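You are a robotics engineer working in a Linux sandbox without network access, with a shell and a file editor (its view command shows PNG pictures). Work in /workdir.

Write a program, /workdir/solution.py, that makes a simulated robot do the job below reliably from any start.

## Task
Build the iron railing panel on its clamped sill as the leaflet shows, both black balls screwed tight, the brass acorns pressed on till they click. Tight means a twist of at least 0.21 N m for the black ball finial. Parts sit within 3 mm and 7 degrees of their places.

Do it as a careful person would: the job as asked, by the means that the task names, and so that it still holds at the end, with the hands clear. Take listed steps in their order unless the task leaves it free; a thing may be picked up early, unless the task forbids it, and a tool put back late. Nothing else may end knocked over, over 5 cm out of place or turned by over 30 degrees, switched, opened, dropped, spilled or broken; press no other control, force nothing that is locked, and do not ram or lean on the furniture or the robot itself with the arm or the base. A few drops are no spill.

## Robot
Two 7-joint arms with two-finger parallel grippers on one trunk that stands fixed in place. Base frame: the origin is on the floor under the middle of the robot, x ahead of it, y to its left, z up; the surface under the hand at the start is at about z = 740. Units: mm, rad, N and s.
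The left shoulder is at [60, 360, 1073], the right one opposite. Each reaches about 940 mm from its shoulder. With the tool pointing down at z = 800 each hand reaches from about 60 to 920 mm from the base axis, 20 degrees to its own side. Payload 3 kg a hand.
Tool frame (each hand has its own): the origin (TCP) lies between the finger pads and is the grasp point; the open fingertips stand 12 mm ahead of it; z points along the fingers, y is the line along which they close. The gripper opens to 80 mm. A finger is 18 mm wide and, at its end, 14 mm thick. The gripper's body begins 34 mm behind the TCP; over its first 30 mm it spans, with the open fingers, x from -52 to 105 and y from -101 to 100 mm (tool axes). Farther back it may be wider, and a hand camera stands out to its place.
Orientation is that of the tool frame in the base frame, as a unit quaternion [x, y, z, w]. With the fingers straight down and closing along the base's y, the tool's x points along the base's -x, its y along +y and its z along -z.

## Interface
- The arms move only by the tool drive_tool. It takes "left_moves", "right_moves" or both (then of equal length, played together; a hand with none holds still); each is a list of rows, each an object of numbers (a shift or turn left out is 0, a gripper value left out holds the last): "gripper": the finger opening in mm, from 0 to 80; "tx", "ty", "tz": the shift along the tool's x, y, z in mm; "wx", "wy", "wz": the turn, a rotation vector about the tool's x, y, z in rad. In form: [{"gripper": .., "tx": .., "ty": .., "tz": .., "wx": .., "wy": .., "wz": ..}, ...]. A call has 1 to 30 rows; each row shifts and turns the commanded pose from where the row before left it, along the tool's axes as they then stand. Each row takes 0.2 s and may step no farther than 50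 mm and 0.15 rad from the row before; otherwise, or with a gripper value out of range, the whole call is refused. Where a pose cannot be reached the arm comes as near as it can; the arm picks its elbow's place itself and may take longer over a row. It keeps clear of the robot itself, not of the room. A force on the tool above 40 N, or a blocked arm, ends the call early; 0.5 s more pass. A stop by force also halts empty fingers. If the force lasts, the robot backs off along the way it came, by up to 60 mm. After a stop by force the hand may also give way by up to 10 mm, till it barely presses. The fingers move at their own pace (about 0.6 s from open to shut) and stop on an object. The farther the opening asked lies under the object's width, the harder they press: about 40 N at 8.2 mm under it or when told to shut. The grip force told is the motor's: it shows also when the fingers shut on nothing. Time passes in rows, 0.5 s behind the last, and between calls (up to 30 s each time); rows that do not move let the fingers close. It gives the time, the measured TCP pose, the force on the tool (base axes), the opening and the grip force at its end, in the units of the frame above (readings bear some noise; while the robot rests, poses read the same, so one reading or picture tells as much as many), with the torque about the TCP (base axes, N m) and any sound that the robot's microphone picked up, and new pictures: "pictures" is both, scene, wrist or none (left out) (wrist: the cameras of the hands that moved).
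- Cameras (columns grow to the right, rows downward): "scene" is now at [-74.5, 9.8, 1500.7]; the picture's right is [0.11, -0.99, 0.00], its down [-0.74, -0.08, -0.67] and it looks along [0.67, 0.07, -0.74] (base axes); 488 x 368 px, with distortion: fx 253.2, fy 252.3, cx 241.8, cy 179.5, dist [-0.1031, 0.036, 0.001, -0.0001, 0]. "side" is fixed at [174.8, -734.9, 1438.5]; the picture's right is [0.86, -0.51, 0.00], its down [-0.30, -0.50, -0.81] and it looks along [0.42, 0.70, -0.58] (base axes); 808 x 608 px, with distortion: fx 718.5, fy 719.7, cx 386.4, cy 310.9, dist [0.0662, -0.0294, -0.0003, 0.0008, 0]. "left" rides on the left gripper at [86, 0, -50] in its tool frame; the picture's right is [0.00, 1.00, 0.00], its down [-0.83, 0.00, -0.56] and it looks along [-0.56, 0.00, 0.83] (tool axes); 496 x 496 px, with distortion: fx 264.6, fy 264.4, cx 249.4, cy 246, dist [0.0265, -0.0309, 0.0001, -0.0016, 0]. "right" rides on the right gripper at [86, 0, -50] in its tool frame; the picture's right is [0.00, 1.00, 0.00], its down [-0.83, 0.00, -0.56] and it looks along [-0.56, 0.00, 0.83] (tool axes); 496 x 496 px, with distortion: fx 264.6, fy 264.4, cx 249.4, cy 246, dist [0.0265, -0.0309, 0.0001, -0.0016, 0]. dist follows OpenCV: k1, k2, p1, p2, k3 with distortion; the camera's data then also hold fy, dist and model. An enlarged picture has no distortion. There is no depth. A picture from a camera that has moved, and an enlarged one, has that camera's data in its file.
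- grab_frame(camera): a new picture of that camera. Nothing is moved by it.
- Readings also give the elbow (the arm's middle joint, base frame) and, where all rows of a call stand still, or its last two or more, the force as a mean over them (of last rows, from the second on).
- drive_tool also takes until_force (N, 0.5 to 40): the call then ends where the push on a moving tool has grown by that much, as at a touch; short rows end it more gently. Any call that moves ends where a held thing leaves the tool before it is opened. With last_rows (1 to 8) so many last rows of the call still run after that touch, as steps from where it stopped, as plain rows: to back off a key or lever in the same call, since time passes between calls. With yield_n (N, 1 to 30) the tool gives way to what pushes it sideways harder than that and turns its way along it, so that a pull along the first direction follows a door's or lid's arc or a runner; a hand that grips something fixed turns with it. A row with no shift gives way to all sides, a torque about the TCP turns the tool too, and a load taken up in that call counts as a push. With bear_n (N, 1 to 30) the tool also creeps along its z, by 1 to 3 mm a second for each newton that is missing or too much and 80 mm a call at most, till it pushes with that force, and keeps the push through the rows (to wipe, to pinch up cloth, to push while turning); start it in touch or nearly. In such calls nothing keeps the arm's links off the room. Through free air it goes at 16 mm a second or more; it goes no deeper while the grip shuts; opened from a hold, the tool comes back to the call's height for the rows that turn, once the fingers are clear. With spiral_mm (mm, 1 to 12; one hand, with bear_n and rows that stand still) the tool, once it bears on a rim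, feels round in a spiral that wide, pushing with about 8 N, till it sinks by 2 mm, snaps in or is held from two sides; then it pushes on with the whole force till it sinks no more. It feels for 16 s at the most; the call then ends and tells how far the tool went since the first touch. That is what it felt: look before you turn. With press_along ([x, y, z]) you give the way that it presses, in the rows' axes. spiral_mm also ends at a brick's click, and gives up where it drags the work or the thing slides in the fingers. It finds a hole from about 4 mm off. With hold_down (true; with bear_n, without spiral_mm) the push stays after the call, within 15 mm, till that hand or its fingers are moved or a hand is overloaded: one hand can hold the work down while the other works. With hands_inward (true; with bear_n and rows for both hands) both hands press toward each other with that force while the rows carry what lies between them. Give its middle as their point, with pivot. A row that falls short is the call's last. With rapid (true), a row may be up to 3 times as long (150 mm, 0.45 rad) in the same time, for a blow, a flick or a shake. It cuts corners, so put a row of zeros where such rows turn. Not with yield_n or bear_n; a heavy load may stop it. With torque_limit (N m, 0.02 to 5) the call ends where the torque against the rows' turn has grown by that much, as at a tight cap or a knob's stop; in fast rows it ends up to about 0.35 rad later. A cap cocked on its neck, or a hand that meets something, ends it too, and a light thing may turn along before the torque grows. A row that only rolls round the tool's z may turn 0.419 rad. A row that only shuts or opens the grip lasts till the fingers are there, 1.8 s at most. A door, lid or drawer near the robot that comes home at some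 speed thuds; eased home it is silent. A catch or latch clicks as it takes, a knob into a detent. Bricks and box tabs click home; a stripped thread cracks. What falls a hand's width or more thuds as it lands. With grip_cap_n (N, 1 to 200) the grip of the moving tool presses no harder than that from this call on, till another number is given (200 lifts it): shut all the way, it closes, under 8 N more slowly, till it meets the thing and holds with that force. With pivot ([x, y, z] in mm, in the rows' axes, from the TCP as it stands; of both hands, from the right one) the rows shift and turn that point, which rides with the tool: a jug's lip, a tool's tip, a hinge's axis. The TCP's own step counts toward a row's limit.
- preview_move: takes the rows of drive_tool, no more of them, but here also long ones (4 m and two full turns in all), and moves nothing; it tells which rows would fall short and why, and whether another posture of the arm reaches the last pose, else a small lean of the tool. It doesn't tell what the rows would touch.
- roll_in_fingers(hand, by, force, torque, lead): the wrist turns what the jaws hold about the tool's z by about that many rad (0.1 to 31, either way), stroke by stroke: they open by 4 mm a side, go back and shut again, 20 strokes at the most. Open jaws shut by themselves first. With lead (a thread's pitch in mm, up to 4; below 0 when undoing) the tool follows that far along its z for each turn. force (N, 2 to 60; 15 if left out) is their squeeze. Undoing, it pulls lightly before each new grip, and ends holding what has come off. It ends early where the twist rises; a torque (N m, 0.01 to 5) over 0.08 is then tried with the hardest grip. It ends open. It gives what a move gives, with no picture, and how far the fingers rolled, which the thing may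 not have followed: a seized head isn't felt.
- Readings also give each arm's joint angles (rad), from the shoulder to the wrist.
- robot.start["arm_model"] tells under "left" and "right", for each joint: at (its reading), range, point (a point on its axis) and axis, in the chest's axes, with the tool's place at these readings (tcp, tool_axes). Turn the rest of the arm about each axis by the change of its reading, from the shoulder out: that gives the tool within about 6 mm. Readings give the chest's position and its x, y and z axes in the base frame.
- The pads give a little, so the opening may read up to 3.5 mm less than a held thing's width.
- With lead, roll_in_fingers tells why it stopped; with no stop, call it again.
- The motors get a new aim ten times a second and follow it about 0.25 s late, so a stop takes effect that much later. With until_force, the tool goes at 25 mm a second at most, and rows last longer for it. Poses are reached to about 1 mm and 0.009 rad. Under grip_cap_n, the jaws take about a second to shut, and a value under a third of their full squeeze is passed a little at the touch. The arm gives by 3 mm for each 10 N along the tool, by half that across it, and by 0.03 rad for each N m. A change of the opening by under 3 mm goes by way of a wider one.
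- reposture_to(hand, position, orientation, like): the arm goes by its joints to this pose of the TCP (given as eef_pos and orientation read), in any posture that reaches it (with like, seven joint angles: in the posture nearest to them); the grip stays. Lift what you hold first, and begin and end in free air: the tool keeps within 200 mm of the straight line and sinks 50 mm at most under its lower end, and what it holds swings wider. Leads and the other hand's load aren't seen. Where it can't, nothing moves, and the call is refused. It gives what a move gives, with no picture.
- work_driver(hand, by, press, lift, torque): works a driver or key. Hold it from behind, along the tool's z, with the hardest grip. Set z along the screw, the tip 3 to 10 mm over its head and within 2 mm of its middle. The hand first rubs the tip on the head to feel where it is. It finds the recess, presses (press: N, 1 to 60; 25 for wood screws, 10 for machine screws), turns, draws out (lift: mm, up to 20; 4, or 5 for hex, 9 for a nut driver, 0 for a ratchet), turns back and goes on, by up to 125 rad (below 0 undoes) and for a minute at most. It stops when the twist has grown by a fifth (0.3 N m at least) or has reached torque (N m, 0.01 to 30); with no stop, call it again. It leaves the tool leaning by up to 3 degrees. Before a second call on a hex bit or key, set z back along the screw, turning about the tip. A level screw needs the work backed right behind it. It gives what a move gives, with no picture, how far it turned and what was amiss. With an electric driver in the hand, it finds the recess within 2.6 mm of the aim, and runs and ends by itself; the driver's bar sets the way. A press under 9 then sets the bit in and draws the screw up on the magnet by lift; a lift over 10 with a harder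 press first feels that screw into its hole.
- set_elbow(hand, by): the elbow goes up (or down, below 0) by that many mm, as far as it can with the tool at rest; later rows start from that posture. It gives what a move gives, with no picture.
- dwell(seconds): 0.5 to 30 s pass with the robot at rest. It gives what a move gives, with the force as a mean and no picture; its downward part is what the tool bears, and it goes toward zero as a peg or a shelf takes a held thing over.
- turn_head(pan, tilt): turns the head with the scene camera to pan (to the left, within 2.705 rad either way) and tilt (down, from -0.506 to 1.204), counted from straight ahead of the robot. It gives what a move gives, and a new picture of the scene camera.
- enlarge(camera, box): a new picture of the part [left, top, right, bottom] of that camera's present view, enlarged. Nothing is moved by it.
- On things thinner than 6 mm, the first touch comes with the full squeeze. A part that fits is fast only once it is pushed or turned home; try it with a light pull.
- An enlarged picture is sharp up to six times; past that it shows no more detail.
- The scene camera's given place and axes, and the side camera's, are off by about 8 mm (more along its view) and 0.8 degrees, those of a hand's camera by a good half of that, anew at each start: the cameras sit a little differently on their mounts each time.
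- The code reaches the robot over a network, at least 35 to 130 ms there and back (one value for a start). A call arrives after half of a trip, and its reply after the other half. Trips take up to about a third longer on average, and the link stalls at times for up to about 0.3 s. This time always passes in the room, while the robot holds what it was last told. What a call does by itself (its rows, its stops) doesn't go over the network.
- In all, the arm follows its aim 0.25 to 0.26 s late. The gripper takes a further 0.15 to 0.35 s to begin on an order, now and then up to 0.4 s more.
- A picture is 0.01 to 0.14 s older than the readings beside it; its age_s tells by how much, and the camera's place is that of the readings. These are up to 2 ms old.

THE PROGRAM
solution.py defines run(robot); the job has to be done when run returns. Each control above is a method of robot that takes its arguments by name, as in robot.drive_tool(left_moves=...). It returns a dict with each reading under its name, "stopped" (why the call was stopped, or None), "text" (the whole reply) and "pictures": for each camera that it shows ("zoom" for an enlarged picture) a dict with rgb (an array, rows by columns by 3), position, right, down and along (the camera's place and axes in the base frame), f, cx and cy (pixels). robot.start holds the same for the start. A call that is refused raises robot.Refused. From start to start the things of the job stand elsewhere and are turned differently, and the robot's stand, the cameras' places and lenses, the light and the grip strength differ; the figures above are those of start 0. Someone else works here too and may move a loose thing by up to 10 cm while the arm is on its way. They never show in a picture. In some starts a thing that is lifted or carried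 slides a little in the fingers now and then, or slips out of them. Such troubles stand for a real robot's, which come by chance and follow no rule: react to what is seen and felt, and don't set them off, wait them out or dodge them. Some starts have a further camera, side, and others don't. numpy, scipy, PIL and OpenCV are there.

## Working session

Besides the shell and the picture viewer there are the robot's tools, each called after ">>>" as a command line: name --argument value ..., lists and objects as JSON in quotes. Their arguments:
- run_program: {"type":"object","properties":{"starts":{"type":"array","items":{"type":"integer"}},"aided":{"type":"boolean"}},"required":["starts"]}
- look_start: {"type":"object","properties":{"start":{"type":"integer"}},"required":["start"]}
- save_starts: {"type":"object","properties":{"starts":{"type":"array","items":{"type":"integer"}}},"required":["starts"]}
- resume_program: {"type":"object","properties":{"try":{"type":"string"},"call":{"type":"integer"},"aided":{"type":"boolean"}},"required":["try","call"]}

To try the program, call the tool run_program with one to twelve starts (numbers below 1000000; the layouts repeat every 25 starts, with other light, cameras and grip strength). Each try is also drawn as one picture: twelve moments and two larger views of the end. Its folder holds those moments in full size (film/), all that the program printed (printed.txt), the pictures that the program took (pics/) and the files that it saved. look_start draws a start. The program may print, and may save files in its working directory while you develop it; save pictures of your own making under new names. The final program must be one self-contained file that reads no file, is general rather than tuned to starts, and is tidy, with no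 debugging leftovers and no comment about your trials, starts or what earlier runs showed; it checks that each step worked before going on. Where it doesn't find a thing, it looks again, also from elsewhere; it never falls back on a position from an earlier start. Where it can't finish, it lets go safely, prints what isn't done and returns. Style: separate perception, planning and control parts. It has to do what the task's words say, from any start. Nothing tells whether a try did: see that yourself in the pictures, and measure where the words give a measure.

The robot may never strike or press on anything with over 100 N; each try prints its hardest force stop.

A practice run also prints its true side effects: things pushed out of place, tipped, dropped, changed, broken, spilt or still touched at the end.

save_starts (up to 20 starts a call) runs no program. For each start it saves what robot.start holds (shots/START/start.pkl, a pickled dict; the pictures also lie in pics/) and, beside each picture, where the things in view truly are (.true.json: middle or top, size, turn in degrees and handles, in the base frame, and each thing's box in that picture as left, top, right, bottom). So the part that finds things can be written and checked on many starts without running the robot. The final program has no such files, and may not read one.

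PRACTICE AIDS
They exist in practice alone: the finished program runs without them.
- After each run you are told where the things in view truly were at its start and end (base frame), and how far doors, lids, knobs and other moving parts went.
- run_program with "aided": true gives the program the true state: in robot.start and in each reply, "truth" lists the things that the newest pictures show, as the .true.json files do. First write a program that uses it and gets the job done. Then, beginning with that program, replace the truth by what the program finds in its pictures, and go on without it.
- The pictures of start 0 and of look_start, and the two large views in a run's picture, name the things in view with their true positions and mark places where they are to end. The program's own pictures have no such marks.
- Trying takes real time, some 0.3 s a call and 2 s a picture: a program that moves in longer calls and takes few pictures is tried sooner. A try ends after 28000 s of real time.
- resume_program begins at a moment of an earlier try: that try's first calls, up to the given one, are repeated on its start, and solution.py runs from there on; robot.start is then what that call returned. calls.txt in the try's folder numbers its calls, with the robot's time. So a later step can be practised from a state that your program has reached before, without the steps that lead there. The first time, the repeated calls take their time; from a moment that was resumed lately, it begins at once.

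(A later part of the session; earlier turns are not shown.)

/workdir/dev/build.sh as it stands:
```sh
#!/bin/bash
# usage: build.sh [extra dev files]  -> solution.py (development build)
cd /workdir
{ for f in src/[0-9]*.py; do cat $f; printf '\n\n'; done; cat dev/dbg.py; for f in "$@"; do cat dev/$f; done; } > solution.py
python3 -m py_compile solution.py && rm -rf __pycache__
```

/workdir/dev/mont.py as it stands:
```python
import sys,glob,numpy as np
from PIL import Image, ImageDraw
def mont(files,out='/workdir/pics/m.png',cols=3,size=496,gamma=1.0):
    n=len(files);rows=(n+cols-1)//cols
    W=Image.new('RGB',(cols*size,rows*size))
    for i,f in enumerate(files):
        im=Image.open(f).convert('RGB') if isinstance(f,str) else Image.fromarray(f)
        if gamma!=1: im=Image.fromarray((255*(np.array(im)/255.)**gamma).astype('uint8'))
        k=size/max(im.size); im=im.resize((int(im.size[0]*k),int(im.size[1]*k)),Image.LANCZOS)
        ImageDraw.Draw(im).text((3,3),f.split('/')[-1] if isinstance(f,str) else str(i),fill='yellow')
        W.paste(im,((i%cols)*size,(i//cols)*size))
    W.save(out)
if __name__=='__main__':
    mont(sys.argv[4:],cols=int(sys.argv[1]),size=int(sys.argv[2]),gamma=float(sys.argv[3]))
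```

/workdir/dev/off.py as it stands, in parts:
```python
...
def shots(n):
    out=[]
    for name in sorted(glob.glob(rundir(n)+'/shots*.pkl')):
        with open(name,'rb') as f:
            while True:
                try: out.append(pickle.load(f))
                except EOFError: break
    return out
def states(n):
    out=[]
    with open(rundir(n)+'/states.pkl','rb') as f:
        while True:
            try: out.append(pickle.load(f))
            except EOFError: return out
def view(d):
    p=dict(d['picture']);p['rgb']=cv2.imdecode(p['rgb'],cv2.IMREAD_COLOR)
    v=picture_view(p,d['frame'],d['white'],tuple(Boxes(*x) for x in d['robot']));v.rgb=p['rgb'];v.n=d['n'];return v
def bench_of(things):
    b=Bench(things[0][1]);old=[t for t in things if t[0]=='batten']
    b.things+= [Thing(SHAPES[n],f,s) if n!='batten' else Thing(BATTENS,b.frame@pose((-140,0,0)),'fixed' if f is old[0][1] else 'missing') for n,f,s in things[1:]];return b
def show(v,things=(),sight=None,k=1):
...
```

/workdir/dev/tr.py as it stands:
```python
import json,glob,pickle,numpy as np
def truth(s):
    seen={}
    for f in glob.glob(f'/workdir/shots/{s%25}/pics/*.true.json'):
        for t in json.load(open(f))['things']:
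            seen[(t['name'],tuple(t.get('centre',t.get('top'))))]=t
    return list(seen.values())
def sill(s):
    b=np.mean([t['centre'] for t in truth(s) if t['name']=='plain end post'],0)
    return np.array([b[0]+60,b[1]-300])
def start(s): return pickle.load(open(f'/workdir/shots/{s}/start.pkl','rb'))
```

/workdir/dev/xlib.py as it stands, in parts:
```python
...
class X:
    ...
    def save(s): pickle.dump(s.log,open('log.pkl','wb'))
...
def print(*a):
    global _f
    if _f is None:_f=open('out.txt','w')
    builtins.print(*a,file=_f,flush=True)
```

```bash
cd /workdir; sed -n "88,106p" runs/041_start186/out.txt | cut -c1-260; ls runs/041_start186; sed -n 375,395p runs/041_start186/calls.txt | cut -c1-200; cat dev/t23.py; cat dev/dbg.py
```

```text
insert scroll [  0.  -37.5  28.8] short -0.4 [ 0.  -0.5  0. ] lean 1.31
seated? scroll [71, 72] 0.67 1.00 [ 0.27 -0.29  0.06] lean 0.003
-- call 364 t 578.2 real 726 cpu 58
-- call 364 t 578.2 real 730 cpu 62
inspect bar [73, 74] 0.81 0.91 [ 40.65 275.12  94.57] (0.5477008001821949, 0.0)
transfer bar [ 40.65 275.12  94.57] -> seat [ 0.  -0.  28.8] left width 14 cost 0.43 leans 0.00 0.00
still there bar 75 0.93 0.98 0.2
  above -0.2
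grip bar left short 0.0 gap 13.6 of 14.0 [ 0.1 -0.2  0.7] lean 0.00
TROUBLE the bar has slipped in the left hand 383 
-- call 383 t 612.1 real 764 cpu 64
held bar [76, 77] 0.17 0.80 slide [ 57.83  -0.81 150.2 ] turn [    1.19 -2733.45    -5.7 ]
TROUBLE the bar cannot be put in as it is held 389 
-- call 389 t 617.9 real 774 cpu 65
TROUBLE there is no place to lay the bar down 390 
-- call 390 t 624.7 real 785 cpu 68
TROUBLE there is no place to lay the bar down 390 
-- call 390 t 624.7 real 789 cpu 71
TROUBLE there is no place to lay the bar down 390 
calls.txt
film
film.png
out.txt
pics
printed.txt
shots00.pkl
shots01.pkl
solution.py
states.pkl
trace.txt
375 600.7 s reposture_to
376 601.8 s dwell
377 601.8 s enlarge
378 603.4 s drive_tool
379 604.2 s drive_tool
380 607.6 s drive_tool
381 609.0 s drive_tool
382 610.1 s drive_tool
383 612.1 s drive_tool
384 613.1 s reposture_to
385 614.2 s dwell
386 614.3 s enlarge
387 616.8 s reposture_to
388 617.9 s dwell
389 617.9 s enlarge
390 624.7 s drive_tool
from off import *
from t6 import Fake
def state_job(run,st,call):
    with open(rundir((run,st))+'/states.pkl','rb') as f:
        while True:
            d=pickle.load(f)
            if d['call']==call: break
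    r=Fake();r.start=tr.start(st%25);r.start['arm_model']=d['arm_model'];job=Job(r)
    b=job.mover.bench=bench_of(d['things']);job.mover.unseen=Boxes.spanning([]);job.set_up(b)
    for s,k in zip(job.seats,d['seats']): s.part=None if k is None else b.things[k]
    for side,a in job.arms.items():
        aim,k,g,gap=d['arms'][side]
        if 'joints' in d: a.limb.joints,a.limb.tool=d['joints'][side]
        else:
            P=job.mover.planner.postures(side,[aim],Boxes.spanning([]))
            if P: a.limb.joints,a.limb.tool=P[0][1],aim
        if k: a.part=b.things[k];a.grasp=Grasp(g[0],g[1],square=g[2],hooked=len(g)>3 and g[3]);a.note_load();a.part.frame=a.limb.tool@inverse(g[0])
    return job
if __name__=='__main__':
    job=state_job(13,18,533);b=job.bench;arm=job.arms['left'];p=arm.part
    for t in b.things: print(t.shape.name,t.state,b.local(t.middle).round(),end='; ')
    for spots in job.transfers.table_berths(p,10):
        bs=job.resting_berths(p,spots,True)
        L=job.transfers.landings(p.shape,[(0.,arm.grasp)],bs,b.obstacles([p]))
        print(b.local(spots[0].frame[:3,3]),heading_of(spots[0].frame),spots[0].cost,len(L),job.transfers.landing('left',p,arm.grasp,bs) is not None)

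# ---- development logging ----
import builtins, pickle, time
_f = open('out.txt', 'w')
_t0 = time.time()
def log(*a):
    np.set_printoptions(precision=2, suppress=True, linewidth=170)
    builtins.print(*a, file=_f, flush=True)
_call = Rig.call
_cf = open('trace.txt', 'w')
_n = [0]
def _traced(self, control, **k):
    t = time.time(); _n[0] += 1
    try:
        r = _call(self, control, **k)
    except Exception as e:
        builtins.print(_n[0], control, 'REFUSED', e, file=_cf, flush=True); raise
    h = k.get('hand') or ('left' if 'left_moves' in k else 'right' if 'right_moves' in k else None)
    s = {a: (len(b) if a.endswith('moves') and len(b) > 1 else ([{x: round(y, 3) for x, y in b[0].items() if abs(y) > 1e-4 or x == 'gripper'}] if a.endswith('moves') else b)) for a, b in k.items() if a not in ('like', 'orientation', 'position')}
    extra = [l for l in r['text'].split('\n') if not l.startswith(('left_', 'right_', 'time_s', 'chest', 'head', 'left joints', 'right joints', 'taken', 'truth'))]
    if h: extra += [r.get(h + x) for x in ('_eef_pos', '_wrist_force', '_finger_gap', '_finger_force')]
    builtins.print(_n[0], '%.0f/%.1f' % (time.time() - _t0, time.time() - t), r.get('time_s'), control, s, extra, file=_cf, flush=True)
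    return r
Rig.call = _traced
_shots = []
_view_of = Eyes.view_of
def _keep(self, name, picture, frame):
    v = _view_of(self, name, picture, frame)
    b = self.mover.bench
    pk = lambda B: (B.centre, B.axes, B.half, B.radius)
    d = dict(n=len(_shots), call=_n[0], name=name, picture=picture, frame=frame, white=np.median(self.whites[name], axis=0), last_white=self.whites[name][-1],
             robot=[pk(x) for x in v.robot], tools={s: a.tool for s, a in self.arms.items()}, gaps={s: a.gap for s, a in self.arms.items()},
             joints={s: a.limb.joints for s, a in self.arms.items()},
             things=b and [(t.shape.name, t.frame, t.state) for t in b.things], truth=self.rig.readings.get('truth'))
    d['picture'] = {k: (cv2.imencode('.png', x)[1] if k == 'rgb' else x) for k, x in picture.items()}
    v.n = len(_shots); _shots.append(1)
    with open('shots%02d.pkl' % (v.n // 40), 'ab') as f: pickle.dump(d, f)
    return v
Eyes.view_of = _keep
import base64, traceback
_SHAPES={s.name:s for s in (SCROLL,BAR,POST,RAIL,BALL,ACORN,LEAFLET,RACK,BLOCK,BATTENS,SILL)}
_START={}
def checkpoint(job):
    b=job.bench
    if b is None: return
    lens={k:{x:(np.zeros(y.shape[:2]+(3,),'uint8').shape if x=='rgb' else y) for x,y in p.items()} for k,p in job.rig.robot.start['pictures'].items()}
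    d=dict(things=[(t.shape.name,t.frame,t.state) for t in b.things],mounts=job.eyes.mounts,whites=job.eyes.whites,call=_n[0],
      seats=[b.things.index(s.part) if s.part else None for s in job.seats],lens=lens,arm_model=job.rig.robot.start['arm_model'],
      joints={s:(a.limb.joints,a.limb.tool) for s,a in job.arms.items()},
      arms={s:(a.aim,a.part and b.things.index(a.part),a.part and (a.grasp.hold,a.grasp.width,a.grasp.square,a.grasp.hooked),a.held_gap) for s,a in job.arms.items()})
    with open('states.pkl','ab') as f: pickle.dump(d,f)
    log('-- call',_n[0],'t',job.rig.readings['time_s'],'real %.0f'%(time.time()-_t0),'cpu %.0f'%time.process_time())
class _Proxy:
    def __init__(s,r,start): s._r=r;s.start=start
    def __getattr__(s,k): return getattr(s._r,k)
def resumed(robot,blob):
    d=pickle.loads(base64.b64decode(blob))
    st=dict(robot.start);st['arm_model']=d['arm_model']
    st['pictures']={k:{x:(np.zeros(y,'uint8') if x=='rgb' else y) for x,y in p.items()} for k,p in d['lens'].items()}
    job=Job(_Proxy(robot,st));_n[0]=d['call']
    b=Bench(d['things'][0][1]);b.things+=[Thing(_SHAPES[n],f,s) for n,f,s in d['things'][1:]]
    job.mover.bench=b;job.mover.unseen=Boxes.spanning([]);job.eyes.level=b.level
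    job.eyes.mounts,job.eyes.whites=d['mounts'],d['whites']
    job.set_up(b)
    for s,k in zip(job.seats,d['seats']): s.part=None if k is None else b.things[k]
    for s,(aim,k,g,gap) in d['arms'].items():
        a=job.arms[s];a.aim=aim;a.held_gap=gap
        if k: a.part=b.things[k];a.grasp=Grasp(g[0],g[1],square=g[2],hooked=len(g)>3 and g[3]);a.note_load()
    return job
```

```bash
cd /workdir; cat src/60_eyes.py
```

```text
# ======================================================================
# Control: taking the cameras to what is to be seen
# ======================================================================

# The spots of the bench, in the sill's frame, over which wide views cover the table.
OVERVIEW_SPOTS = ((-70, -390), (130, -390), (230, -270), (130, -60), (-70, -30),
                  (-70, 60), (130, 60), (230, 280), (130, 400), (-70, 400))


def in_place(shape, frame, place):
    """Whether a part posed so sits in the place."""
    offset = frame[:3, 3] - place[:3, 3]
    lean = np.linalg.norm(np.cross(frame[:3, 2], place[:3, 2]))
    return (np.linalg.norm(offset[:2]) < (3.5 if shape in FINIALS else 2.5) and abs(offset[2]) < 2.5
            and lean < (0.02 if shape is RAIL else 0.1))


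class Eyes:
    """Aims the cameras and turns their pictures into views."""

    def __init__(self, rig, mover):
        self.rig, self.mover, self.arms = rig, mover, rig.arms
        self.lenses = {name: picture_view(picture, np.eye(4)) for name, picture in rig.robot.start["pictures"].items()}
        self.mounts = {side: np.eye(4) for side in SIDES}
        self.whites = {}
        self.level = 740.0

    def camera(self, side, tool=None):
        return (self.arms[side].tool if tool is None else tool) @ CAMERA_MOUNT @ self.mounts[side]

    def robot_boxes(self, side=None):
        """The robot's boxes and the dark ones among them, as a camera of this hand is to mask them."""
        solid, dark = [], [Boxes.spanning([ROBOT_PLATE])]
        for name, arm in self.arms.items():
            pads = [(-9.5, 9.5, s * (arm.gap / 2 - 1), s * (arm.gap / 2 + 9), -6.5, 12.8) for s in (-1, 1)]
            if name == side:
                solid.append(Boxes.joined([finger_boxes(arm.gap), Boxes.spanning([(-24, 24, -104, 104, -100, -33)])])
                             .placed(arm.tool))
            else:
                solid.append(self.mover.planner.body(name, with_load=False))
                pads += [(-53, -20, -18, 18, -83, -44), (70, 110, -15, 15, -80, -43), (20, 80, -8, 8, -98, -62)]
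            dark.append(Boxes.spanning(pads).placed(arm.tool))
        return Boxes.joined(solid), Boxes.joined(dark)

    def view_of(self, name, picture, frame):
        view = picture_view(picture, frame, robot=self.robot_boxes(name))
        grid = np.stack(np.meshgrid(np.arange(4, view.width, 8), np.arange(4, view.height, 8)), axis=-1).reshape(-1, 2)
        rays = view.rays(grid)
        points = view.eye + rays * ((view.eye[2] - self.level) / np.maximum(-rays[:, 2], 1e-3))[:, None]
        bench = self.mover.bench
        if bench is None:
            bare = (np.abs(points[:, :2] - (550, 0)) < (200, 450)).all(axis=1)
        else:
            things = Boxes.joined([bench.thing_boxes().grown(8), view.robot[0]])
            bare = (bench.inside(points) > 10) & (ray_hits(view.eye, rays, things) > 1e5)
        white = table_colour(view.image[grid[bare, 1], grid[bare, 0]])
        if white is not None:
            self.whites.setdefault(name, []).append(white)
        if name not in self.whites:
            raise Trouble(f"the {name} camera does not show the table")
        view.image /= np.median(self.whites[name], axis=0).astype(np.float32)
        return view

    def scene(self, pan=None, tilt=None):
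        reply = (self.rig.call("grab_frame", camera="scene") if pan is None
                 else self.rig.call("turn_head", pan=pan, tilt=tilt))
        picture = reply["pictures"]["scene"]
        return self.view_of("scene", picture, picture_frame(picture))

    def take(self, side, point=None, half=None):
        """A view by this hand's camera, enlarged to `half` mm round the point."""
        arm = self.arms[side]
        for each in self.arms.values():
            each.settle()
        lens = self.lenses[side]
        lens.frame = self.camera(side)
        size = lens.width if point is None else int(np.clip(2 * half * lens.scale(point), 90, lens.width))
        if size > 0.85 * lens.width:
            reply = self.rig.call("grab_frame", camera=side)
        else:
            left, top = np.clip(lens.project(point) - size / 2, 0, (lens.width - size, lens.height - size)).astype(int)
            reply = self.rig.call("enlarge", camera=side, box=[int(left), int(top), int(left + size), int(top + size)])
        picture = next(iter(reply["pictures"].values()))
        arm.seen_at = pose(arm.tool[:3, 3], picture_frame(picture)[:3, :3] @ CAMERA_MOUNT[:3, :3].T)
        view = self.view_of(side, picture, self.camera(side, arm.seen_at))
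        view.tool = arm.seen_at
        return view

    def aim_anew(self, side, views):
        """Brings a hand's earlier views up to what is now known of its camera."""
        for view in views:
            view.frame = self.camera(side, view.tool)

    def viewpoint(self, point, distance, heading, lean):
        """The tool pose whose camera looks at the point, leaning from straight down toward the heading."""
        axes = rotation(EZ * heading) @ rotation(EY * (CAMERA_TILT - lean)) @ tool_down(0)
        return pose(point - axes @ (CAMERA_MOUNT[:3, 3] + distance * CAMERA_MOUNT[:3, 2]), axes)


class Lookout:
    """Takes the hands' cameras to where they can find and measure the parts."""

    def __init__(self, mover, eyes):
        self.mover, self.eyes, self.arms = mover, eyes, mover.arms
        self.least_match = 0.55
        self.surveys = self.alarms = 0

    @property
    def bench(self):
        return self.mover.bench

    def free_sides(self, point):
        """The empty hands, the nearer one first."""
        return sorted((side for side, arm in self.arms.items() if arm.part is None),
                      key=lambda side: np.linalg.norm(point - self.arms[side].limb.chain.points[1]))

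    def look(self, point, half, options, obstacles, sides=None, gently=False):
        """A view of the point from the best of the options, as a list that is empty if no hand gets there.

        `gently` leaves the other arm where it is."""
        for side in sides or self.free_sides(point):
            self.arms[side].open_wide()
            plan = self.mover.planner.choose(side, options, obstacles)
            if plan is not None and (self.mover.travel(side, plan, 100) if gently else self.mover.try_go(side, plan)):
                return [self.eyes.take(side, point, half)]
        return []

    def overview(self, point, sides=None, lean=0.1):
        """A wide view down on this point, as a list of one or none."""
        options = [(abs(tip) * 3 + abs(heading) + (distance - 380) / 60,
                    [self.eyes.viewpoint(point, distance, heading, lean + tip)], None)
                   for tip in (0, 0.2, 0.4, -0.2) for heading in (0, 0.6, -0.6) for distance in (380, 440)]
        return self.look(point, 270, options, self.mover.surroundings(), sides)

    def clearness(self, eye, thing, screens, backdrops):
        """How much of the thing an eye would see, and against a ground of another colour."""
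        way = thing.points[::max(1, len(thing.shape.points) // 24)] - eye
        if thing.shape in UPRIGHTS:
            way = apply(thing.frame, [(0, 0, z) for z in range(-20, 150, 10)]) - eye
        length = np.linalg.norm(way, axis=1)
        rays = way / length[:, None]
        ground = eye + rays * ((eye[2] - self.bench.level) / np.maximum(-rays[:, 2], 1e-3))[:, None]
        clean = (ray_hits(eye, rays, backdrops) > 1e5) & (self.bench.inside(ground) > 0)
        return float(np.mean((ray_hits(eye, rays, screens) > length - 6) * (0.3 + 0.7 * clean)))

    def close_up(self, thing, earlier=(), beside=None):
        """A close view of the thing from another direction than the earlier views, as a list of one or none.

        With `beside`, the boxes that the other arm needs for its work, that arm is not disturbed."""
        point, reach = thing.middle, thing.shape.reach
        others = self.bench.present([thing])
        backdrops = Boxes.joined(t.boxes() for t in others if t.shape.colour == thing.shape.colour)
        screens = Boxes.joined([t.boxes() for t in others] + ([beside] if beside else []))
        obstacles = Boxes.joined([self.mover.surroundings()] + ([beside.grown(8)] if beside else []))
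        nearest = max(150.0, 1.45 * reach)
        leans, options = (0.9, 1.1, 0.6) if beside else (0.35, 0.65), []
        for heading, lean in itertools.product(np.arange(-6, 6) * np.pi / 6, leans):
            for farther in (0, 50, 120):
                tool = self.eyes.viewpoint(point, nearest + farther, heading, lean)
                eye = apply(tool, CAMERA_MOUNT[:3, 3])
                alike = max((np.cos(angle_between(point - eye, point - view.eye)) ** 2 for view in earlier), default=0)
                options.append((5 * (1 - self.clearness(eye, thing, screens, backdrops)) + 3 * alike ** 2
                                + farther / 100 + 0.15 * abs(heading), [tool], None))
        return self.look(point, reach + 22, options, obstacles, gently=bool(beside))

    def inspect(self, part):
        """Measures a part from close by; it counts as missing if it is not there."""
        views, fit = [], Fit(part.frame, 0.0, 0.0)
        for count in range(3):
            views += self.close_up(part, views)
            if count:
                fit = self.bench.polish(part, views)
                if fit.good(0.7 if part.shape is ACORN else 0.8, 0.3) and (part.shape is not RAIL or count > 1):
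                    break
        log('inspect', part.shape.name, [v.n for v in views], '%.2f %.2f' % (fit.seen, fit.match), self.bench.local(apply(fit.frame, part.shape.middle)), apart(fit.frame, part.frame))
        part.state = "missing"
        if not fit.good(0.72):
            again = self.bench.search(part.shape, views, part.middle, 30, part.shape.rests)
            again = self.bench.polish(Thing(part.shape, again.frame), views) if again.good(0.4) else again
            log('  again %.2f %.2f' % (again.seen, again.match), self.bench.local(apply(again.frame, part.shape.middle)))
            fit = again if again.match > fit.match + 0.03 else fit
        if fit.good(self.least_match):
            part.frame, part.views, part.state = fit.frame, views, "loose"
        else:
            self.bench.mistakes.append((part.shape, part.middle))
        return part.state == "loose"

    def relent(self):
        """Forgets the places that were ruled out, and asks a little less of a match from now on."""
        self.bench.mistakes.clear()
        self.least_match = max(0.4, self.least_match - 0.05)

    def still_there(self, part, side):
        """Checks by one more picture that the part lies as it was measured, and refines its pose.

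        With each alarm in a row it takes more to raise the next, as the close views then outweigh this one."""
        view = self.eyes.take(side, part.middle, part.shape.reach + 22)
        fit = fit_outline(part.shape, part.frame, self.bench.sights_of(part, [view]),
                          freedom_of((3, 3, 0), (0, 0, 0 if part.shape in (BAR, POST, ACORN) else 0.05)), 3.0)
        distance = np.linalg.norm(apply(fit.frame, part.shape.middle) - part.middle)
        log('still there', part.shape.name, view.n, '%.2f %.2f' % (fit.seen, fit.match), '%.1f' % distance)
        leeway = (5 if part.shape is RAIL else 3) + self.alarms
        if fit.seen > 0.15 and (fit.match < 0.45 - 0.08 * self.alarms or distance > leeway):
            self.alarms += 1
            return False
        self.alarms = 0
        part.frame = self.bench.rested(part.shape, self.bench.refine(part, part.views + [view], 2.0, 0.05).frame)
        return True

    def seated(self, part, side=None):
        """Whether the part stands in the pose that it was left in; a hand that is over it looks first."""
        views = []
        if side is not None:
            self.arms[side].open_wide()
            views.append(self.eyes.take(side, part.middle, part.shape.reach + 22))
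        freedom = without_spin(freedom_of(3.0, 0.04), part.shape, part.frame)
        for _ in range(3):
            views += self.close_up(part, views)
            fit = fit_outline(part.shape, part.frame, self.bench.sights_of(part, views), freedom, 4.0)
            log('seated?', part.shape.name, [v.n for v in views], '%.2f %.2f' % (fit.seen, fit.match), fit.frame[:3, 3] - part.frame[:3, 3], 'lean %.3f' % angle_between(fit.frame[:3, 2], part.frame[:3, 2]))
            if len(views) > 1 and fit.good(0.5) and in_place(part.shape, fit.frame, part.frame):
                return True
        return False

    def turn_of(self, post):
        """By how much a post of the panel stands turned in its hole, or None if that cannot be seen.

        It is seen from both sides of a face's normal, where the width of its outline tells most."""
        point, views = apply(post.frame, (0, 0, 90)), []
        for askew in (-0.36, 0.36):
            options = [(abs(lean - 0.9) + distance / 100 + 2 * behind, [self.eyes.viewpoint(
                point, distance, heading_of(self.bench.frame) + np.pi * behind + askew, lean)], None)
                for lean in (0.9, 0.7, 0.55) for distance in (160, 210, 270) for behind in (0, 1)]
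            views += self.look(point, 50, options, self.mover.surroundings())
        fit = fit_outline(POST, post.frame, self.bench.sights_of(post, views), freedom_of(1.5, (0.01, 0.01, 0.25)), 3.0)
        log('post turn', [v.n for v in views], '%.2f %.2f' % (fit.seen, fit.match), np.degrees(turn_vector(fit.frame[:3, :3] @ post.frame[:3, :3].T)))
        if len(views) < 2 or not fit.good(0.7):
            return None
        return float(np.clip(turn_vector(fit.frame[:3, :3] @ post.frame[:3, :3].T)[2], -TENON_PLAY, TENON_PLAY))

    def doubted(self, parts):
        """Those of the panel's parts that wide views of it do not show in their places."""
        views = [view for aside in (-70, 70) for view in self.overview(self.bench.point(0, aside, 90), lean=0.6)]
        fits = [self.bench.refine(part, views, 1.5, 0.02) for part in parts]
        log('review', [v.n for v in views], [(p.shape.name, '%.2f %.2f' % (f.seen, f.match)) for p, f in zip(parts, fits)])
        return [part for part, fit in zip(parts, fits)
                if not (fit.good(0.5) and in_place(part.shape, fit.frame, part.frame))]

    def take_stock(self, views):
        """Notes which loose parts these views no longer show in their places, and looks for all that miss."""
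        for part in [thing for thing in self.bench.things if thing.state == "loose"]:
            fit = judge(part.shape, part.frame, self.bench.sights_of(part, views))
            if fit.seen > 0.2 and fit.match < 0.45:
                log('gone', part.shape.name, self.bench.local(part.middle), fit.seen, fit.match)
                part.state = "missing"
        self.bench.locate(views)

    def survey(self, near=None):
        """Looks for the missing parts round a point and then over the whole table, each time from other places."""
        self.surveys += 1
        shift = 55 * np.array([np.cos(2.4 * self.surveys), np.sin(2.4 * self.surveys)])
        spots = [self.bench.point(*(spot + shift)) for spot in OVERVIEW_SPOTS]
        views = []
        if near is not None:
            x, y = self.bench.local(near)[:2] + shift / 2
            for ahead, aside in ((-30, -70), (70, 70)):
                views += self.overview(self.bench.point(np.clip(x + ahead, -110, 200), np.clip(y + aside, -450, 450)))
            self.take_stock(views)
        if near is None or self.bench.lacks_parts():
            for spot in spots:
                views += self.overview(spot)
            self.take_stock(views)

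    def measure_held(self, arm, beside):
        """Measures how the part sits in the fingers, with this hand's camera and the other one."""
        part = arm.part
        part.frame = arm.tool @ inverse(arm.grasp.hold)
        views = [self.eyes.take(arm.side, part.middle, part.shape.reach + 18)]
        tool = arm.seen_at
        views += self.close_up(part, views, beside)
        arm.check(None)
        sights = self.bench.sights_of(part, views)
        start = tool @ inverse(arm.grasp.hold)
        freedom = without_spin(freedom_of((4, 1, 4), (0.04, 0.12, 0.04), tool[:3, :3]), part.shape, start)
        fit = fit_outline(part.shape, start, sights, freedom, 4.0)
        for slide, swivel in itertools.product((0, 8, 16), (0.15, -0.15, 0.35, -0.35, 0, 0.6, -0.6, 0.9, -0.9)):
            if not fit.good(0.65 if part.shape is ACORN else 0.75):
                moved = shifted(turned_about(start, tool[:3, 3], swivel * tool[:3, 1]), -EZ * slide)
                fit = max(fit, fit_outline(part.shape, moved, sights, freedom, 6.0), key=lambda each: each.match)
        if part.shape in UPRIGHTS and not fit.good(0.9):
            fit = fit_either_way(part.shape, fit.frame, sights, freedom)
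        if part.shape is BAR and arm.grasp.width > BAR_WIDTH:
            fit = likeliest_spin(fit.frame, sights, freedom)
        if part.shape in FINIALS:
            unturned = fit_outline(part.shape, start, sights, freedom_of((4, 1, 4), 0.0, tool[:3, :3]), 4.0)
            log('  unturned %.2f' % unturned.match)
            fit = unturned if unturned.match > fit.match - 0.1 else fit
        log('held', part.shape.name, [v.n for v in views], '%.2f %.2f' % (fit.seen, fit.match), 'slide', tool[:3, :3].T @ (apply(fit.frame, arm.grasp.hold[:3, 3]) - tool[:3, 3]), 'turn', tool[:3, :3].T @ turn_vector(fit.frame[:3, :3] @ start[:3, :3].T) * 1000)
        made_out = fit.good(0.38 if part.shape is ACORN else 0.5)
        if made_out:
            arm.grasp.hold = inverse(fit.frame) @ tool
        return made_out
```

```bash
cd /workdir; sed -n 378,394p runs/041_start186/trace.txt | cut -c1-400; cat dev/off.py; cat dev/res.py
```

```text
378 756/1.5 603.4 drive_tool {'left_moves': [{'gripper': 28.0}]} [[604.9, 295.2, 967.8], [-0.4, 0.9, 0.7], 27.9, 0.2]
379 756/0.6 604.2 drive_tool {'left_moves': [{'tx': 0.032, 'ty': -0.056}]} [[604.9, 295.2, 967.8], [0.1, 0.8, -0.3], 27.9, 0.0]
380 759/2.8 607.6 drive_tool {'left_moves': 14, 'until_force': 5.0} [[605.2, 295.1, 899.3], [-0.3, 0.5, 0.2], 27.9, 0.1]
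381 760/1.1 609.0 drive_tool {'left_moves': 4, 'until_force': 5.0} [[605.2, 295.4, 895.5], [0.0, 0.4, 0.6], 27.9, 0.1]
382 761/1.3 610.1 drive_tool {'left_moves': [{'gripper': 0.0}]} [[605.3, 295.4, 895.4], [0.1, -0.2, 0.7], 13.6, 43.9]
383 764/2.7 612.1 drive_tool {'left_moves': 7} [[605.4, 294.9, 969.1], [-0.2, -0.1, -2.1], 7.0, 43.8]
384 766/1.2 613.1 reposture_to {'hand': 'left'} [[604.4, 294.9, 964.8], [0.5, -0.5, -2.8], 7.0, 44.1]
385 767/1.1 614.2 dwell {'seconds': 0.5} []
386 768/1.3 None enlarge {'camera': 'left', 'box': [61, 53, 431, 423]} ['1.33 times; it has an f, cx and cy of its own']
387 771/3.1 616.8 reposture_to {'hand': 'right'} [[605.0, 153.9, 1003.7], [0.3, 0.6, 0.2], 79.7, 0.0]
388 772/1.0 617.9 dwell {'seconds': 0.5} []
389 774/1.4 None enlarge {'camera': 'right', 'box': [143, 139, 359, 355]} ['2.30 times; it has an f, cx and cy of its own']
390 782/7.7 624.7 drive_tool {'left_moves': 12, 'until_force': 20.0} [[604.9, 294.7, 1106.8], [-1.0, -0.3, -2.2], 7.0, 43.9]
import glob,pickle,sys,time,types
sys.path.insert(0,'/workdir/dev')
exec(compile('\n\n'.join(open(f).read() for f in sorted(glob.glob('/workdir/src/[0-9]*.py'))),'SRC','exec'),globals())
open('/tmp/SRC.py','w').write('\n\n'.join(open(f).read() for f in sorted(glob.glob('/workdir/src/[0-9]*.py'))))
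import tr
from mont import mont
from PIL import Image
np.set_printoptions(precision=2,suppress=True,linewidth=170)
log=print
SHAPES={s.name:s for s in (SCROLL,BAR,POST,RAIL,BALL,ACORN,LEAFLET,RACK,BLOCK,BATTENS,SILL)}
def rundir(n): return glob.glob(f'/workdir/runs/{n:03d}_*')[0] if isinstance(n,int) else '/workdir/runs/%03d_start%d'%n
def shots(n):
    out=[]
    for name in sorted(glob.glob(rundir(n)+'/shots*.pkl')):
        with open(name,'rb') as f:
            while True:
                try: out.append(pickle.load(f))
                except EOFError: break
    return out
def states(n):
    out=[]
    with open(rundir(n)+'/states.pkl','rb') as f:
        while True:
            try: out.append(pickle.load(f))
            except EOFError: return out
def view(d):
    p=dict(d['picture']);p['rgb']=cv2.imdecode(p['rgb'],cv2.IMREAD_COLOR)
    v=picture_view(p,d['frame'],d['white'],tuple(Boxes(*x) for x in d['robot']));v.rgb=p['rgb'];v.n=d['n'];return v
def bench_of(things):
    b=Bench(things[0][1]);old=[t for t in things if t[0]=='batten']
    b.things+= [Thing(SHAPES[n],f,s) if n!='batten' else Thing(BATTENS,b.frame@pose((-140,0,0)),'fixed' if f is old[0][1] else 'missing') for n,f,s in things[1:]];return b
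def show(v,things=(),sight=None,k=1):
    im=(np.clip(v.image*(.72,.62,.48),0,1)**.75*255).astype('uint8')
    if sight is not None: im[~sight.open]=(im[~sight.open]*.5+(0,0,90)).astype('uint8')
    im=cv2.resize(im,None,fx=k,fy=k,interpolation=cv2.INTER_CUBIC)
    for t in things:
        p,_=outline(v,t.shape,t.frame)
        if len(p):
            for u in (v.project(apply(t.frame,p))+.5)*k-.5:
                if 0<=u[0]<im.shape[1]-1 and 0<=u[1]<im.shape[0]-1: im[int(round(u[1])),int(round(u[0]))]=(0,255,0)
    return im
# usage: res.py RUN:START:CALL ... [body-file]  -> solution.py that resumes from those checkpoints
import sys,pickle,base64,subprocess
blobs=[];body='def body(job):\n    job.build()\n'
for a in sys.argv[1:]:
    if ':' not in a: body=open('/workdir/dev/'+a).read();continue
    run,st,call=map(int,a.split(':'))
    with open('/workdir/runs/%03d_start%d/states.pkl'%(run,st),'rb') as f:
        while True:
            d=pickle.load(f)
            if d['call']==call: break
    blobs.append(([float(x) for s in ('left','right') for x in d['arms'][s][0][:3,3]],base64.b64encode(pickle.dumps(d))))
open('/workdir/dev/_res.py','w').write('BLOBS=%r\n'%blobs+body+'''
def run(robot):
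    here=np.r_[robot.start['left_eef_pos'],robot.start['right_eef_pos']]
    try: body(resumed(robot,min(BLOBS,key=lambda b:np.abs(here-b[0]).sum())[1]))
    except Exception: log(traceback.format_exc())
    log('time',time.time()-_t0,time.process_time())
''')
subprocess.run(['/workdir/dev/build.sh','_res.py'])
```

View /workdir/runs/041_start186/film.png

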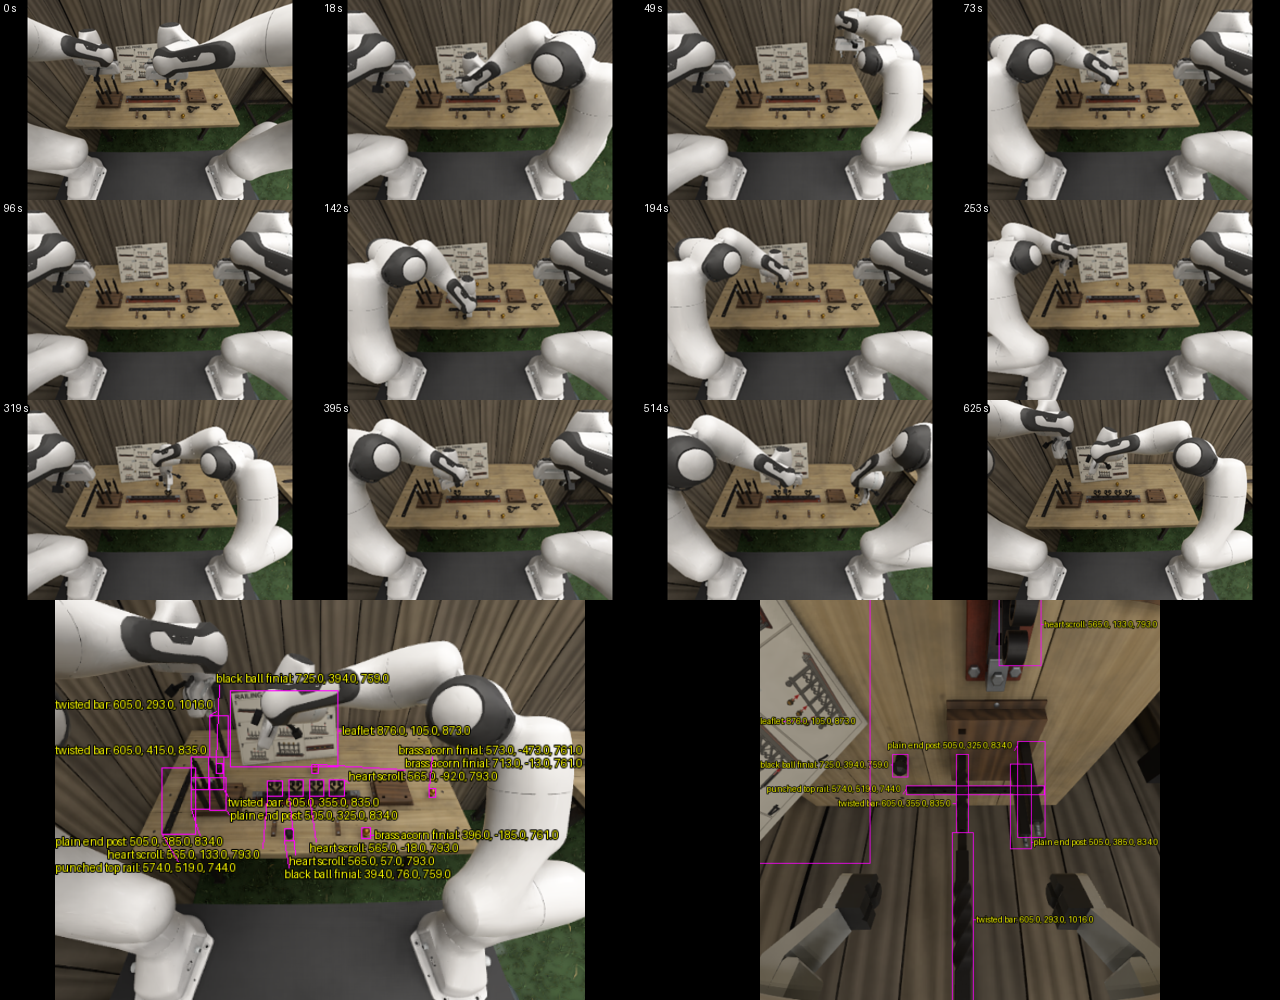

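```bash
cd /workdir; cat src/30_views.py | sed -n 150,351p
```

```text
    def outline(self, shape, frame):
        points, normals = outline(self.view, shape, frame)
        way = apply(frame, points) - self.view.eye
        length = np.linalg.norm(way, axis=1)
        bare = ray_hits(self.view.eye, way / length[:, None], self.screens) > length - 1.0
        return points[bare], normals[bare]


def sample(image, pixels):
    pixels = np.asarray(pixels, np.float32)
    rows = pixels.reshape(len(pixels), -1, 2)
    values = cv2.remap(image, rows[..., 0], rows[..., 1], cv2.INTER_LINEAR, borderMode=cv2.BORDER_CONSTANT)
    return values.reshape(pixels.shape[:-1])


def outline(view, shape, frame):
    """Points of the shape that lie on its outline in the view, and the outward normals there."""
    canvas = np.zeros((view.height * 2, view.width * 2), np.uint8)
    rings = view.paint(canvas, shape.pieces + shape.rough, frame, zoom=2)[:len(shape.pieces)]
    rings = [ring for ring in rings if len(ring) > 2]
    if not rings:
        return np.zeros((0, 3)), np.zeros((0, 2))
    first, last = np.vstack(rings), np.vstack([np.roll(ring, -1, axis=0) for ring in rings])
    way = view.project(apply(frame, last)) - view.project(apply(frame, first))
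    length = np.linalg.norm(way, axis=1)
    spacing = max(2.5, view.scale(apply(frame, shape.middle)) * shape.reach / 45)
    count = np.minimum(np.round(length / spacing + 0.15), 200).astype(int)
    edge = np.repeat(np.arange(len(first)), count)
    if not len(edge):
        return np.zeros((0, 3)), np.zeros((0, 2))
    share = (np.arange(len(edge)) - np.repeat(np.cumsum(count) - count, count) + 0.5) / count[edge]
    points = first[edge] + share[:, None] * (last - first)[edge]
    normals = (way[:, ::-1] * (1, -1) / np.maximum(length, 1e-9)[:, None])[edge]
    pixels = view.project(apply(frame, points))
    clear = np.ones(len(points), bool)
    for out in (1.3, 2.6):
        clear &= sample(canvas, (pixels + out * normals) * 2 + 0.5) < 100
    return points[clear], normals[clear]


def find_edges(sight, colour, pixels, normals, reach):
    """For outline points: how far outward the colour's border lies, and which of them can be seen."""
    steps = np.arange(-reach - 3, reach + 4)
    line = pixels[:, None] + steps[None, :, None] * normals[:, None]
    aside = normals[:, None, ::-1] * (1, -1)
    tone = np.clip(sight.view.tone(colour), -1.6, 4.0)
    profile = sum(sample(tone, line + k * aside) for k in (-1, 0, 1)) / 3
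    open_line = sample(sight.open.astype(np.uint8) * 255, line) > 250
    seen = open_line[:, reach + 1:reach + 6].all(axis=1)
    rise = (profile[:, 4:] - profile[:, :-4] + 1.5 * (profile[:, 3:-1] - profile[:, 1:-3])) / 2.5
    inner = rise[:, 1:-1]
    usable = open_line[:, 5:-1] & open_line[:, 3:-3] & (inner >= rise[:, 2:]) & (inner >= rise[:, :-2])
    usable &= np.minimum(profile[:, :-6], profile[:, 1:-5]) < 0.4
    weight = np.where(usable, np.sqrt(np.maximum(inner, 0)), 0) * np.exp(-0.5 * (steps[3:-3] / (reach + 1)) ** 2)
    best = weight.argmax(axis=1)
    index = np.arange(len(pixels))
    a, b, c = rise[index, best], rise[index, best + 1], rise[index, best + 2]
    offset = best - reach + np.clip(0.5 * (a - c) / np.minimum(a - 2 * b + c, -1e-6), -0.5, 0.5)
    return np.where(seen & (b > 0.3) & (weight[index, best] > 0), offset, np.nan), seen


@dataclass
class Fit:
    """A pose, the share of the outline that could be seen, and how well that agrees, from 0 to 1."""
    frame: np.ndarray
    seen: float
    match: float

    def good(self, match, seen=0.1):
        return self.match >= match and self.seen >= seen


def fit_outline(shape, frame, sights, freedom, farthest):
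    """Moves the shape till its outlines lie on the colour's borders in all sights.

    `freedom` is a 6 x n matrix of the steps (shift and turn of the shape's middle, base axes)
    by which the true pose may well differ from the given one. Borders are looked for up to
    `farthest` mm off at first."""
    centre = apply(frame, shape.middle)

    def posed(amounts):
        step = freedom @ amounts
        return shifted(turned_about(frame, centre, step[3:]), step[:3])

    amounts = np.zeros(freedom.shape[1])
    for reach in [1.2 * farthest, *np.geomspace(1.2 * farthest, 1.2, int(4 + np.log2(farthest))), 1.2]:
        here, found = posed(amounts), []
        for sight in sights:
            points, normals = sight.outline(shape, here)
            if not len(points):
                continue
            scale = sight.view.scale(centre)
            pixels = sight.view.project(apply(here, points))
            offset, _ = find_edges(sight, shape.colour, pixels, normals, int(max(2, reach * scale)))
            ok = np.isfinite(offset)
            found.append((sight.view, points[ok], normals[ok], (pixels * normals).sum(axis=1)[ok] + offset[ok],
                          max(0.6, 0.3 * reach * scale)))

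        def misses(values):
            moved = posed(values)
            return np.concatenate([np.zeros(0)] + [((view.project(apply(moved, points)) * normals).sum(axis=1) - aims)
                                                   / spread for view, points, normals, aims, spread in found])

        for _ in range(3):
            miss = misses(amounts)
            slope = np.column_stack([(misses(amounts + 1e-3 * e) - miss) / 1e-3 for e in np.eye(len(amounts))])
            weight = 0.3 / (1 + miss ** 2) ** 1.5
            amounts = amounts - np.linalg.solve(slope.T @ (weight[:, None] * slope) + np.eye(len(amounts)),
                                                slope.T @ (weight * miss) + amounts)
    return judge(shape, posed(amounts), sights)


def judge(shape, frame, sights):
    shares, agree, count = [], 0, 0
    for sight in sights:
        points, normals = sight.outline(shape, frame)
        if not len(points):
            continue
        slack = max(1.6, sight.view.scale(apply(frame, shape.middle)) * (0.7 + shape.reach / 300))
        offset, seen = find_edges(sight, shape.colour, sight.view.project(apply(frame, points)), normals,
                                  int(slack) + 1)
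        shares.append(seen.mean())
        count += seen.sum()
        agree += np.nansum(1 / (1 + (offset / slack) ** 4))
    return Fit(frame, float(np.mean(shares or 0.0)), agree / max(count, 1))


def freedom_of(shift, turn, axes=None):
    """Steps of so many mm along, and rad about, three axes."""
    axes = np.eye(3) if axes is None else axes
    steps = np.zeros((6, 6))
    steps[:3, :3] = axes * np.broadcast_to(shift, 3)
    steps[3:, 3:] = axes * np.broadcast_to(turn, 3)
    return steps


def without_spin(freedom, shape, frame):
    """The same steps less the turn about the part's long axis, of which its outline tells little."""
    if shape is SCROLL:
        return freedom
    axis = frame[:3, 1 if shape is RAIL else 2]
    return np.vstack([freedom[:3], freedom[3:] - np.outer(axis, axis @ freedom[3:])])


def fit_either_way(shape, frame, sights, freedom):
    """The fit of a bar or post that may lie end for end, or slid along its length, from this pose."""
    flips = (np.eye(4), pose(EZ * SHOULDER, rotation(EX * np.pi)))
    fits = [fit_outline(shape, frame @ pose(EZ * slide) @ flip, sights, freedom, 5.0)
            for flip in flips for slide in (0, -8, 8, -16, 16, -24, 24)]
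    return max(fits, key=lambda fit: fit.match + judge(POST_ENDS if shape is POST else shape, fit.frame, sights).match)


def likeliest_spin(frame, sights, freedom):
    """The fit of a bar that may stand turned about its length from this pose."""
    fits = {spin: fit_outline(BAR, frame @ turned(EZ * spin), sights, freedom, 3.0)
            for spin in BAR_ROLL * np.array([0, -0.5, 0.5, -1, 1])}
    return fits[max(fits, key=lambda spin: fits[spin].match - 0.2 * abs(spin))]


def fit_along(fit, sights):
    """The rail's fit, or a clearly better one slid along its length."""
    freedom = without_spin(freedom_of(4.0, 0.05), RAIL, fit.frame)
    best = max((fit_outline(RAIL, fit.frame @ pose(EY * slide), sights, freedom, 4.0) for slide in range(-28, 29, 7)),
               key=lambda each: each.match)
    return best if best.match > fit.match + 0.02 and best.seen > 0.8 * fit.seen else fit


def match_templates(shape, poses, flats, pixel, half):
    """The best (score, pose) of these poses when shifted by up to `half` mm along flattened sights."""
    best = (-1.0, None)
    masked, rim = (0.0, 60 / pixel) if shape is LEAFLET else (-0.5, max(1.5, 2.0 / pixel))
    evidence = [np.where(flat.open, flat.evidence(shape.colour), masked).astype(np.float32) for flat in flats]
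    anchor = apply(poses[0], shape.middle)
    for frame in poses:
        score = 0
        for flat, signs in zip(flats, evidence):
            template, corner = template_of(flat.view, shape, frame, rim)
            spot = flat.view.project(np.r_[anchor[:2], flat.view.eye[2] - flat.view.lens[0] * pixel])
            origin = tuple(int(v) for v in np.round(spot - corner))
            score = score + cv2.filter2D(signs, -1, template, anchor=origin, borderType=cv2.BORDER_REPLICATE)
        score /= 2 * len(flats)
        row, column = (size // 2 for size in score.shape)
        span = int(half / pixel)
        _, peak, _, at = cv2.minMaxLoc(score[row - span:row + span + 1, column - span:column + span + 1])
        if peak > best[0]:
            best = (peak, shifted(frame, np.r_[(np.array(at) - span) * (pixel, -pixel), 0]))
    return best


def template_of(view, shape, frame, rim):
    """The shape's silhouette with a negative rim round it, and the pixel of its top left corner."""
    points = apply(frame, shape.points)
    foot = np.r_[apply(frame, shape.middle)[:2], points[:, 2].min()]
    pixels = view.project(np.vstack([points, foot, foot + EZ * 30, foot - EZ * 30]))
    corner = np.floor(pixels.min(axis=0) - 2 * rim - 2)
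    width, height = (np.ceil(pixels.max(axis=0) + 2 * rim + 2) - corner).astype(int)
    small = View(np.zeros((height, width), np.uint8), view.frame, view.lens - np.r_[0, 0, corner])
    inside = small.silhouette(shape, frame)
    away = cv2.distanceTransform((inside < 0.4).astype(np.uint8), cv2.DIST_L2, 3)
    around = ((away > 1.2) & (away <= 1.2 + rim)).astype(np.float32)
    return inside / inside.sum() - around / around.sum(), corner
```

```bash
cd /workdir/dev; cat > t70.py <<'E'
from off import *
S=shots((41,186));st=[d for d in states((41,186)) if d['call'] in(383,389)]
ims=[]
for n in (76,77):
    d=S[n];v=view(d)
    b=bench_of(d['things']);held=[t for t in b.things if t.state=='held']
    im=show(v,held);ims.append(cv2.resize(im,(600,600)))
Image.fromarray(np.hstack(ims)).save('/tmp/a.png')
for d in st: print(d['call'],d['arms']['left'])
E
python3 t70.py
```

```text
383 (array([[ -0.  ,   1.  ,   0.  , 605.  ],
       [  1.  ,   0.  ,   0.  , 295.08],
       [  0.  ,   0.  ,  -1.  , 967.48],
       [  0.  ,   0.  ,   0.  ,   1.  ]]), 4, (array([[  0.  ,   1.  ,   0.  ,   0.  ],
       [  1.  ,   0.  ,   0.  ,   0.32],
       [  0.  ,   0.  ,  -1.  , 126.94],
       [  0.  ,   0.  ,   0.  ,   1.  ]]), 14, True, False), 7.0)
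389 (array([[ -0.  ,   1.  ,  -0.  , 604.47],
       [  1.  ,   0.  ,   0.  , 294.88],
       [  0.  ,   0.  ,  -1.  , 964.9 ],
       [  0.  ,   0.  ,   0.  ,   1.  ]]), 4, (array([[ -0.  ,   1.  ,   0.  ,   0.19],
       [ -0.92,  -0.  ,   0.39,  -6.08],
       [  0.39,  -0.  ,   0.92, -12.84],
       [  0.  ,   0.  ,   0.  ,   1.  ]]), 8, True, False), 7.0)
```

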